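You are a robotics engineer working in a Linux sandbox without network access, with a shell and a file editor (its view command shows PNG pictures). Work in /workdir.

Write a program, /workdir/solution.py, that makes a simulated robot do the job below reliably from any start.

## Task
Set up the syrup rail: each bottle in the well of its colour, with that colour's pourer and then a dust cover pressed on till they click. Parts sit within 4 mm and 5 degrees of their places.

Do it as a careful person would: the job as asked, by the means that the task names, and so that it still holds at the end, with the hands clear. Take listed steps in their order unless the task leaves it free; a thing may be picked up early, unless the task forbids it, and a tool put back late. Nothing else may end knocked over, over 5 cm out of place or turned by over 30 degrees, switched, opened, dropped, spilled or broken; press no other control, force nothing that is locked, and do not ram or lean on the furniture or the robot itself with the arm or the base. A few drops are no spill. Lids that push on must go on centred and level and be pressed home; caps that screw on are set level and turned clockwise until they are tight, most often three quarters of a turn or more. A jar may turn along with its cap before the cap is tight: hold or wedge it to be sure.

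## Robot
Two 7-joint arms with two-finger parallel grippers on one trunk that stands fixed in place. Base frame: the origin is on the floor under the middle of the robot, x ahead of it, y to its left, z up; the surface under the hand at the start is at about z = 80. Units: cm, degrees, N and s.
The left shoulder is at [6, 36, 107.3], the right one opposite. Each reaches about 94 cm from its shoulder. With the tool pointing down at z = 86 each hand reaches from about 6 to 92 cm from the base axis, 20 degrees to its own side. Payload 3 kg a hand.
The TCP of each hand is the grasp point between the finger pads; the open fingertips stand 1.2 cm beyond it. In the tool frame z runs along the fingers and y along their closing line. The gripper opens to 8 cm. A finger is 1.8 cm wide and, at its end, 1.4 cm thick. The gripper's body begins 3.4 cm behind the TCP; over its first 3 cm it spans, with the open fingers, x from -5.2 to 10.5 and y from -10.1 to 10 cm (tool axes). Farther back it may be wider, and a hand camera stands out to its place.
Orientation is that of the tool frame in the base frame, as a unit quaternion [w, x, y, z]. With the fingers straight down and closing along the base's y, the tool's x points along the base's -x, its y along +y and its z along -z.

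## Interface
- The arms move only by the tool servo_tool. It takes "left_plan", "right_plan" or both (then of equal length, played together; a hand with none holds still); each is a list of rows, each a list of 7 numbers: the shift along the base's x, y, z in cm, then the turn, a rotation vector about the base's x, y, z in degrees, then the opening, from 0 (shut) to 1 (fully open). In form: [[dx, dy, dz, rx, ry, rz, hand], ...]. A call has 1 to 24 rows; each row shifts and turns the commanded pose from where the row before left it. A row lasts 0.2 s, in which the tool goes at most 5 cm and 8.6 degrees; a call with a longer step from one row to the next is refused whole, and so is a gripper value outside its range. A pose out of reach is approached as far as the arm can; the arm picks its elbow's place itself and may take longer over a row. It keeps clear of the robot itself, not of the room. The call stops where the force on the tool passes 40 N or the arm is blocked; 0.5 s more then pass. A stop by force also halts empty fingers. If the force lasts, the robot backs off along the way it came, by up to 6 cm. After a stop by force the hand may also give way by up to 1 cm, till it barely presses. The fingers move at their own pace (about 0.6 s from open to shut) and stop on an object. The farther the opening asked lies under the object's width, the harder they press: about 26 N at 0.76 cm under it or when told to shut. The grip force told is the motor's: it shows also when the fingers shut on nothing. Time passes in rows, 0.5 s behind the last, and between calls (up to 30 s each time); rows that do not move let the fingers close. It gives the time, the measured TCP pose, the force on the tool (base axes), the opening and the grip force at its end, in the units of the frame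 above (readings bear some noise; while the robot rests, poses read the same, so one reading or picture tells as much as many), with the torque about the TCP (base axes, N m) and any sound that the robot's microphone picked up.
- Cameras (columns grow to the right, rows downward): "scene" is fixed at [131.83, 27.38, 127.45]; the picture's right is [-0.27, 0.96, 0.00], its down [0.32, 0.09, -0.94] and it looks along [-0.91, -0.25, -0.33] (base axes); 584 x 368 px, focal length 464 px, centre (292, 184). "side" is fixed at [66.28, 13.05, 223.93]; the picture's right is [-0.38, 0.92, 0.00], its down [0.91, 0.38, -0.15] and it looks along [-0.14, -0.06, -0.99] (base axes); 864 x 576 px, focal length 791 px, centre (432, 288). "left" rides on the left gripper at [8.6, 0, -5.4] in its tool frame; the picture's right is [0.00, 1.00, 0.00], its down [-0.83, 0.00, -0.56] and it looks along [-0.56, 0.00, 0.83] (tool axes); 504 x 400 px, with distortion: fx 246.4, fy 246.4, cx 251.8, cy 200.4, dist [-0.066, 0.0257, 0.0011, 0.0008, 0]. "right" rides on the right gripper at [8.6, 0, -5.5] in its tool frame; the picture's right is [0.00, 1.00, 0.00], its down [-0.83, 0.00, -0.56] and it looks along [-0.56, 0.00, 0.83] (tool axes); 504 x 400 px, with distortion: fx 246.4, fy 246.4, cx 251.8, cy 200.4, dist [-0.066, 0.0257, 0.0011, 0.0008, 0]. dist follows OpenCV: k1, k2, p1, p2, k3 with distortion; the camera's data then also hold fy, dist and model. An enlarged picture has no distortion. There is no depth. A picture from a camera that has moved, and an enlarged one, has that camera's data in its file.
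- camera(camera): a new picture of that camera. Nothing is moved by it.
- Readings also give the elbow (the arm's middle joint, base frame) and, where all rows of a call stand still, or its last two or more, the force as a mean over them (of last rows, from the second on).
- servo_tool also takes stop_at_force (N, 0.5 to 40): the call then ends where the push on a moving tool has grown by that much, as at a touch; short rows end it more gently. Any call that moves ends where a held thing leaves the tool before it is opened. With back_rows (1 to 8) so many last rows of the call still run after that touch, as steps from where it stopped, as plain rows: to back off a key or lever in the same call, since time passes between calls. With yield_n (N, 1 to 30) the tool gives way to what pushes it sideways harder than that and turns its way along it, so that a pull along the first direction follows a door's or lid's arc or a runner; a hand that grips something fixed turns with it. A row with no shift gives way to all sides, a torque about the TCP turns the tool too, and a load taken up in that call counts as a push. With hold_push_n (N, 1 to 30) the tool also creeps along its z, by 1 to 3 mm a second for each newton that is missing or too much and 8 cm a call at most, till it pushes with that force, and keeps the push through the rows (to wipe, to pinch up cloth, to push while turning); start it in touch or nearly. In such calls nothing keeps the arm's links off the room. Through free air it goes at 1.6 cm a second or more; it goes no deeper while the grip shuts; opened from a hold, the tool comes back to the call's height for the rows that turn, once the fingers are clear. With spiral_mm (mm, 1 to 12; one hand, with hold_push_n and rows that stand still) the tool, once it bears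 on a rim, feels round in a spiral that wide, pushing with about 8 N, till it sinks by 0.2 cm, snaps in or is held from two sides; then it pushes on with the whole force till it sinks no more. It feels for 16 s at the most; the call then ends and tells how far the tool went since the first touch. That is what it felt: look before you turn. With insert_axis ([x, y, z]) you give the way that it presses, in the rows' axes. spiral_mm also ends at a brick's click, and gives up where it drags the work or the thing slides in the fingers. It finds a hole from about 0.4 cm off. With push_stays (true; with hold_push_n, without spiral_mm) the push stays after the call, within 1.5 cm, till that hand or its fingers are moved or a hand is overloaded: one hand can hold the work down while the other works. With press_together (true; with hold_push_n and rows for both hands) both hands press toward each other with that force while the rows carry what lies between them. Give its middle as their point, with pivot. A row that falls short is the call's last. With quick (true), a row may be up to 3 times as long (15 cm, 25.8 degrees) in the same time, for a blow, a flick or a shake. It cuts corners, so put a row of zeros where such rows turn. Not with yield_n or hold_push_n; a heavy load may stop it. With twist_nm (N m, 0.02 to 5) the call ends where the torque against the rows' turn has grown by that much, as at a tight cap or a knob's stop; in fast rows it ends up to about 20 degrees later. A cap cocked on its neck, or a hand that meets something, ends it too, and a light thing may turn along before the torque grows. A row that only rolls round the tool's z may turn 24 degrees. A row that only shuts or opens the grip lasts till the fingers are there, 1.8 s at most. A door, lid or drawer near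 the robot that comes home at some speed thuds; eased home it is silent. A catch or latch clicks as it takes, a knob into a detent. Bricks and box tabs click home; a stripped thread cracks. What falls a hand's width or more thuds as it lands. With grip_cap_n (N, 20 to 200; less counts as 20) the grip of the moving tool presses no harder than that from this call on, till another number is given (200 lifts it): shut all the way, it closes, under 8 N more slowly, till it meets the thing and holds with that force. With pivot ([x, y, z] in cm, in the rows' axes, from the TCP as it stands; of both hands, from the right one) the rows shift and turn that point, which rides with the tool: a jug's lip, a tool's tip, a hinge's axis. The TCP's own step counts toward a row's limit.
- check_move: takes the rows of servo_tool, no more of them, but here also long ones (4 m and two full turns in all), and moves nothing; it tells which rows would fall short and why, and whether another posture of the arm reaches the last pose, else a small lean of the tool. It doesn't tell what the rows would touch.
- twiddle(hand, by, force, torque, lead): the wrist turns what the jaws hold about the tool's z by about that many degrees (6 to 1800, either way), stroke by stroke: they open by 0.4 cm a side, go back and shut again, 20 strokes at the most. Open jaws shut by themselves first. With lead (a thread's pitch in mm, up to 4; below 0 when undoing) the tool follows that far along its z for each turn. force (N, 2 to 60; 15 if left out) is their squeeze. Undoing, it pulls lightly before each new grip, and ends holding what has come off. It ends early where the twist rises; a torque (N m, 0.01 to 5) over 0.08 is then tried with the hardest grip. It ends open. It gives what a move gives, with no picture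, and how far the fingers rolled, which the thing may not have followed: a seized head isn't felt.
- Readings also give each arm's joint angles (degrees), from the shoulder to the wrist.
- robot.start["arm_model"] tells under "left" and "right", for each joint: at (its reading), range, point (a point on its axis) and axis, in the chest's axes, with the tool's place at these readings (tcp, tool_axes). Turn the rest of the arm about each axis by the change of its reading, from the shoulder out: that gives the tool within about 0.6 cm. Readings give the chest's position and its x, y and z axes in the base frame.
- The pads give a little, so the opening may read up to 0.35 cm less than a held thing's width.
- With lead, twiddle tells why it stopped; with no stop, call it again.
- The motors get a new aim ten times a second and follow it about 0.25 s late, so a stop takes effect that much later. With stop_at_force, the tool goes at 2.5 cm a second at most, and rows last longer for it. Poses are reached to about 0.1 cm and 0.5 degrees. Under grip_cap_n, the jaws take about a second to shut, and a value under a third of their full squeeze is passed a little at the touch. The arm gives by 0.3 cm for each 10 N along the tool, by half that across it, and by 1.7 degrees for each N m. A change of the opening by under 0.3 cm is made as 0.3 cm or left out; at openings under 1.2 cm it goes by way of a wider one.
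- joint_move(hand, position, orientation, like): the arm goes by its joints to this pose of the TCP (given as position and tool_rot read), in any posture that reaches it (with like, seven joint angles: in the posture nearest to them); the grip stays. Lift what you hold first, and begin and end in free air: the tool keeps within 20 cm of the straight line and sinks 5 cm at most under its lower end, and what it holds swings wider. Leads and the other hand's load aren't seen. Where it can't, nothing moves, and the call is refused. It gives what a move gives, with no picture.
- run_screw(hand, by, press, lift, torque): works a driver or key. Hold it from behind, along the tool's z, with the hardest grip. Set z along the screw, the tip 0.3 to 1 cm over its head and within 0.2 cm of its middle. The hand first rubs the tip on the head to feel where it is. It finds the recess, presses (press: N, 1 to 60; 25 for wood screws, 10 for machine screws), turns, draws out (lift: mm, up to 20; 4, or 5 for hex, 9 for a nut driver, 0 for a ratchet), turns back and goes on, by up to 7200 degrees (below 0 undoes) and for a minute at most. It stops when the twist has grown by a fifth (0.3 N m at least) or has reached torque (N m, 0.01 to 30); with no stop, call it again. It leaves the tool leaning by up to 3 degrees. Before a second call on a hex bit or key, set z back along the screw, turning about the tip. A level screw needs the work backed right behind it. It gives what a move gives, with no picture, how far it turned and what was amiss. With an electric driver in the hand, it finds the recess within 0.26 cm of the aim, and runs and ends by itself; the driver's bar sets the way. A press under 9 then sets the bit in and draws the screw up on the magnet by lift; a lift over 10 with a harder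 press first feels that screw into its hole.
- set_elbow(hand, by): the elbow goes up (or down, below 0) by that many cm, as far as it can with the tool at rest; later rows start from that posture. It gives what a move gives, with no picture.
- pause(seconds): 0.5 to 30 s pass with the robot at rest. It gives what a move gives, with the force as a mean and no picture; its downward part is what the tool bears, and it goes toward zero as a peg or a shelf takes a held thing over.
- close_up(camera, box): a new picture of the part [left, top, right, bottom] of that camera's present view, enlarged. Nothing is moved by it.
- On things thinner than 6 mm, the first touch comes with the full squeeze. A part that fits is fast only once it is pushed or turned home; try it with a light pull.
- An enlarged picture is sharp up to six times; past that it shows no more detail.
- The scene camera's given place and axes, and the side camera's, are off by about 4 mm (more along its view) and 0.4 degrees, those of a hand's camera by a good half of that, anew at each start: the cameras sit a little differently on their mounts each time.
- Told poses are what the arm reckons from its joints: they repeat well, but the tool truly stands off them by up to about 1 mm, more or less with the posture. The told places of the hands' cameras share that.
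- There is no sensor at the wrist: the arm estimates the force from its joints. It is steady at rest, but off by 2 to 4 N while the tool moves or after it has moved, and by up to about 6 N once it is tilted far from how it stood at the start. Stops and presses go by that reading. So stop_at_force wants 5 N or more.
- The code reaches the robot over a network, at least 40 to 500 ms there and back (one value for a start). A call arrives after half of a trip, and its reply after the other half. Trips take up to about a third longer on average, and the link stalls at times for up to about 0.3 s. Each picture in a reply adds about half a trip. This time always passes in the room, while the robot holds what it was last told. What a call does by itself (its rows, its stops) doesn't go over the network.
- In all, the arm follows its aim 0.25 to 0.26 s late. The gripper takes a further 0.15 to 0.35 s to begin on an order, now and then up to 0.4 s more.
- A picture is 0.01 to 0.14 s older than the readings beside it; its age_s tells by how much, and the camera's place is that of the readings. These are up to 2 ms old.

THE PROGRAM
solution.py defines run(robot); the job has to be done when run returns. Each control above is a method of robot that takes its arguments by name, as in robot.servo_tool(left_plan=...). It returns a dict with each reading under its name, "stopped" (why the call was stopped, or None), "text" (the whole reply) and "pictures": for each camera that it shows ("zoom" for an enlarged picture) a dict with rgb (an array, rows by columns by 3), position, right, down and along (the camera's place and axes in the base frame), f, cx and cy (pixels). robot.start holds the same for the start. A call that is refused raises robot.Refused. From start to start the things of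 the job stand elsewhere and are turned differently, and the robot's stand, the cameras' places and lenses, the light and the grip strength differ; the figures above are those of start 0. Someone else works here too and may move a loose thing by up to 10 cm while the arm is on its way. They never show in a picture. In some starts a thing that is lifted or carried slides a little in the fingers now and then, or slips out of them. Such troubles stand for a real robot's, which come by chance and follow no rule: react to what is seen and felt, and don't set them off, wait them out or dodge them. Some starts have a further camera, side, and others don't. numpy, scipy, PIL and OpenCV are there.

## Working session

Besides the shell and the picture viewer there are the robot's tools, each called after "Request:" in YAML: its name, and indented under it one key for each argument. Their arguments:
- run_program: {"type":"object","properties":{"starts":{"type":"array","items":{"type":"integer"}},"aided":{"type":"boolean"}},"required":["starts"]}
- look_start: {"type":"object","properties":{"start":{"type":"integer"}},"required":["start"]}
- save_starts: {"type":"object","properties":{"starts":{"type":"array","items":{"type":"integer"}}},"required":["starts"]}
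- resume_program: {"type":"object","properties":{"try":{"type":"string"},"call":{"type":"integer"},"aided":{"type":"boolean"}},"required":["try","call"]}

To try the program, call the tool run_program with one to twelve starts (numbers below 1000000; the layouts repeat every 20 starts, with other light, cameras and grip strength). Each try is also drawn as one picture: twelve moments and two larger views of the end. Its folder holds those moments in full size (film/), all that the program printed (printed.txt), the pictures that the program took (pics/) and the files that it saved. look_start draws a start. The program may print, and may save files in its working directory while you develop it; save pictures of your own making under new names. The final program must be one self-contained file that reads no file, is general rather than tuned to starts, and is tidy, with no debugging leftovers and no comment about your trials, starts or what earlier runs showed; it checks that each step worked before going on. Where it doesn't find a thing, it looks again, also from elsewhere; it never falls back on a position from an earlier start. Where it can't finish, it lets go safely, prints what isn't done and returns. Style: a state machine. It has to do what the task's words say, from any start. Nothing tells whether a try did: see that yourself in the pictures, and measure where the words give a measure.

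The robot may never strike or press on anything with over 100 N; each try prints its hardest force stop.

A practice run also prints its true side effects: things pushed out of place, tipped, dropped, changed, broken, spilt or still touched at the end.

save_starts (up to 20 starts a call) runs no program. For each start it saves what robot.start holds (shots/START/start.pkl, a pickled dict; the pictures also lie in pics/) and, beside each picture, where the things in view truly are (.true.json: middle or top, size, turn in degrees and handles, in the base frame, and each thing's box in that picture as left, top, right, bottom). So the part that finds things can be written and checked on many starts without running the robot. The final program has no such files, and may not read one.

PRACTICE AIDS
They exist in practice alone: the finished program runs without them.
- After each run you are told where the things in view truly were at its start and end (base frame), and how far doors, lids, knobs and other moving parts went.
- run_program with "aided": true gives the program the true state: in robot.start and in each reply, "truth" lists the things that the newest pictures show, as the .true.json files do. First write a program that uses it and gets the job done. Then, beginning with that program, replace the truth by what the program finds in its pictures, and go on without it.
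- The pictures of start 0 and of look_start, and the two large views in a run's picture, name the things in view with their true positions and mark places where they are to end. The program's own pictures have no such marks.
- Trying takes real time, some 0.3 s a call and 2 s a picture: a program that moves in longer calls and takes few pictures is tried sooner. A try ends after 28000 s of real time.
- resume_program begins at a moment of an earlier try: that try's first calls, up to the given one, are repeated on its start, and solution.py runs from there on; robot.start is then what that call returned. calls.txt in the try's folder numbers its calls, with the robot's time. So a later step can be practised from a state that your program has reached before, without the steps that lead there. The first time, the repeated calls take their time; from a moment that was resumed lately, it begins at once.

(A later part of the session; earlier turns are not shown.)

View /workdir/runs/026_start119/film.png

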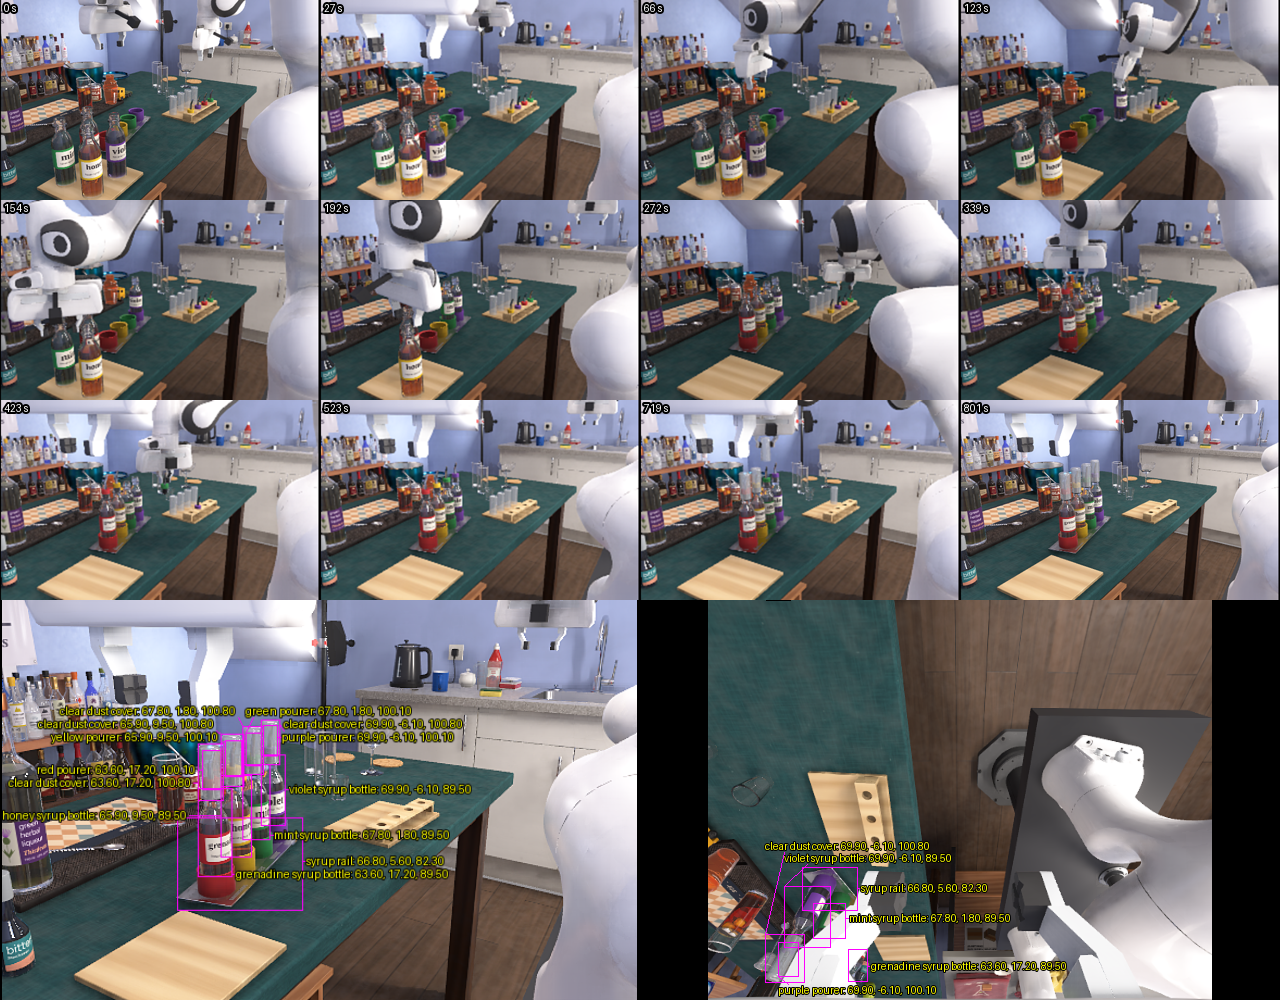

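View /workdir/ends_024_026.png

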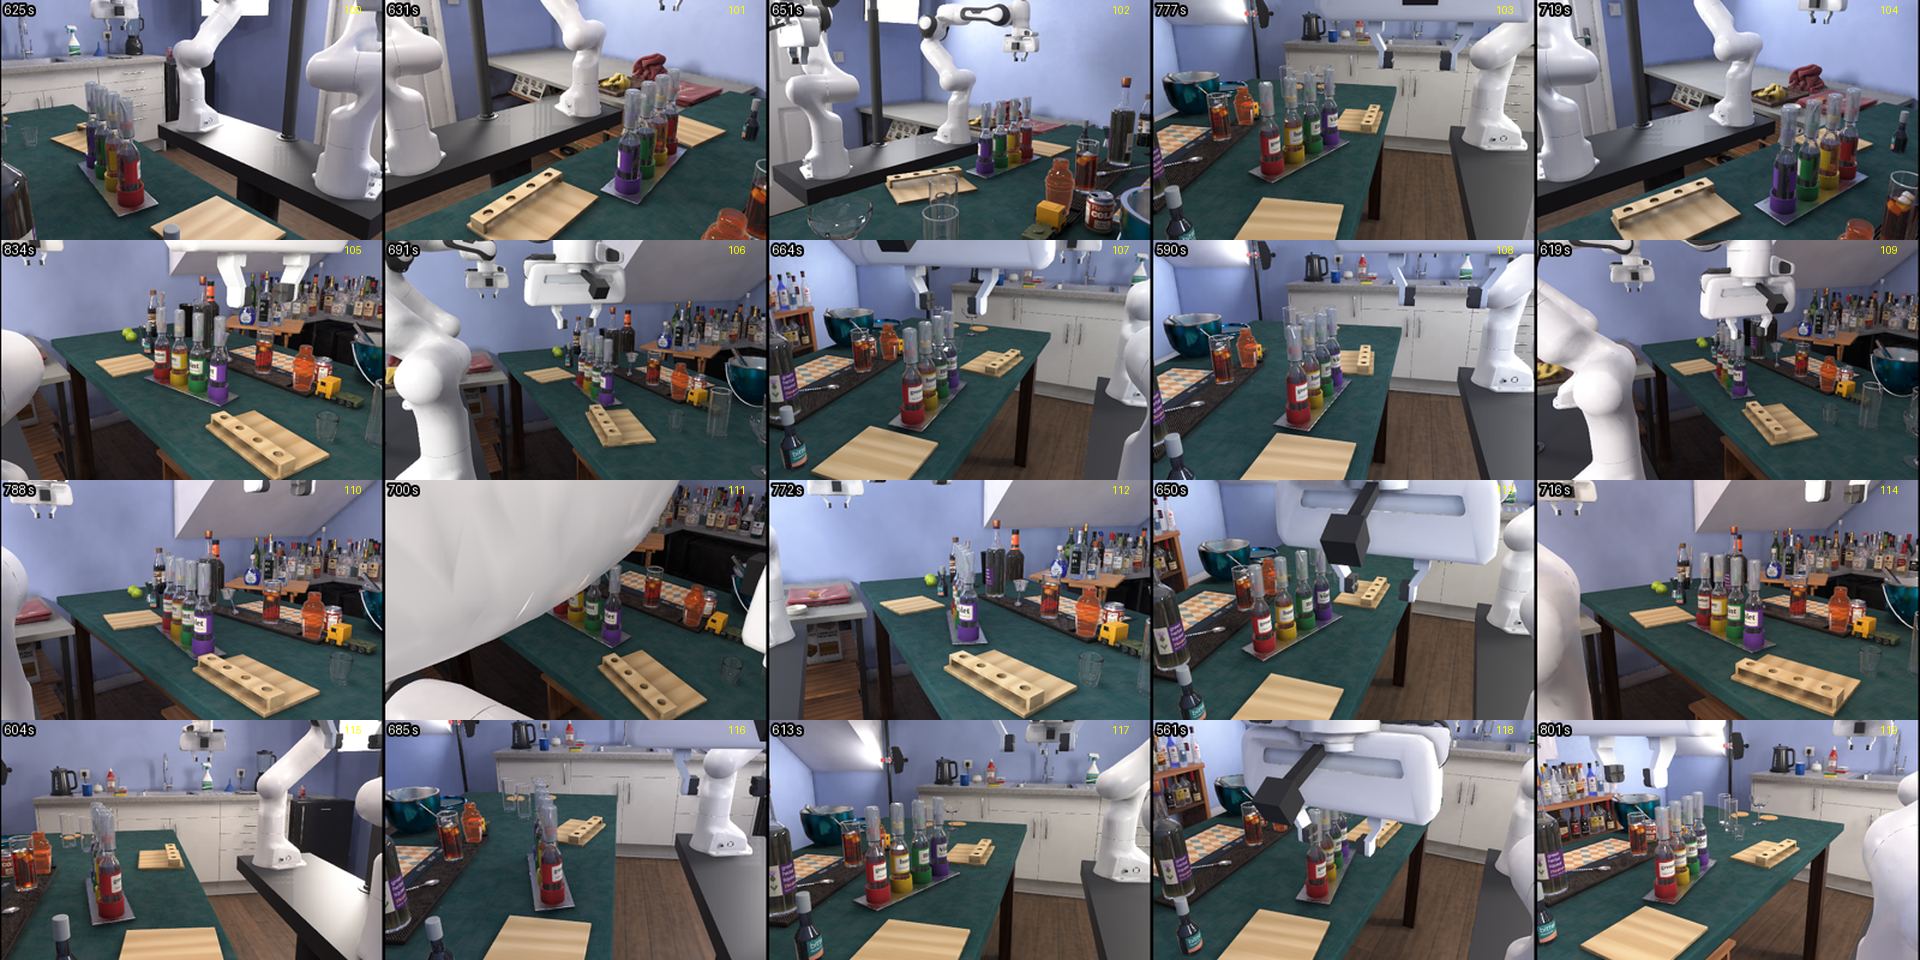

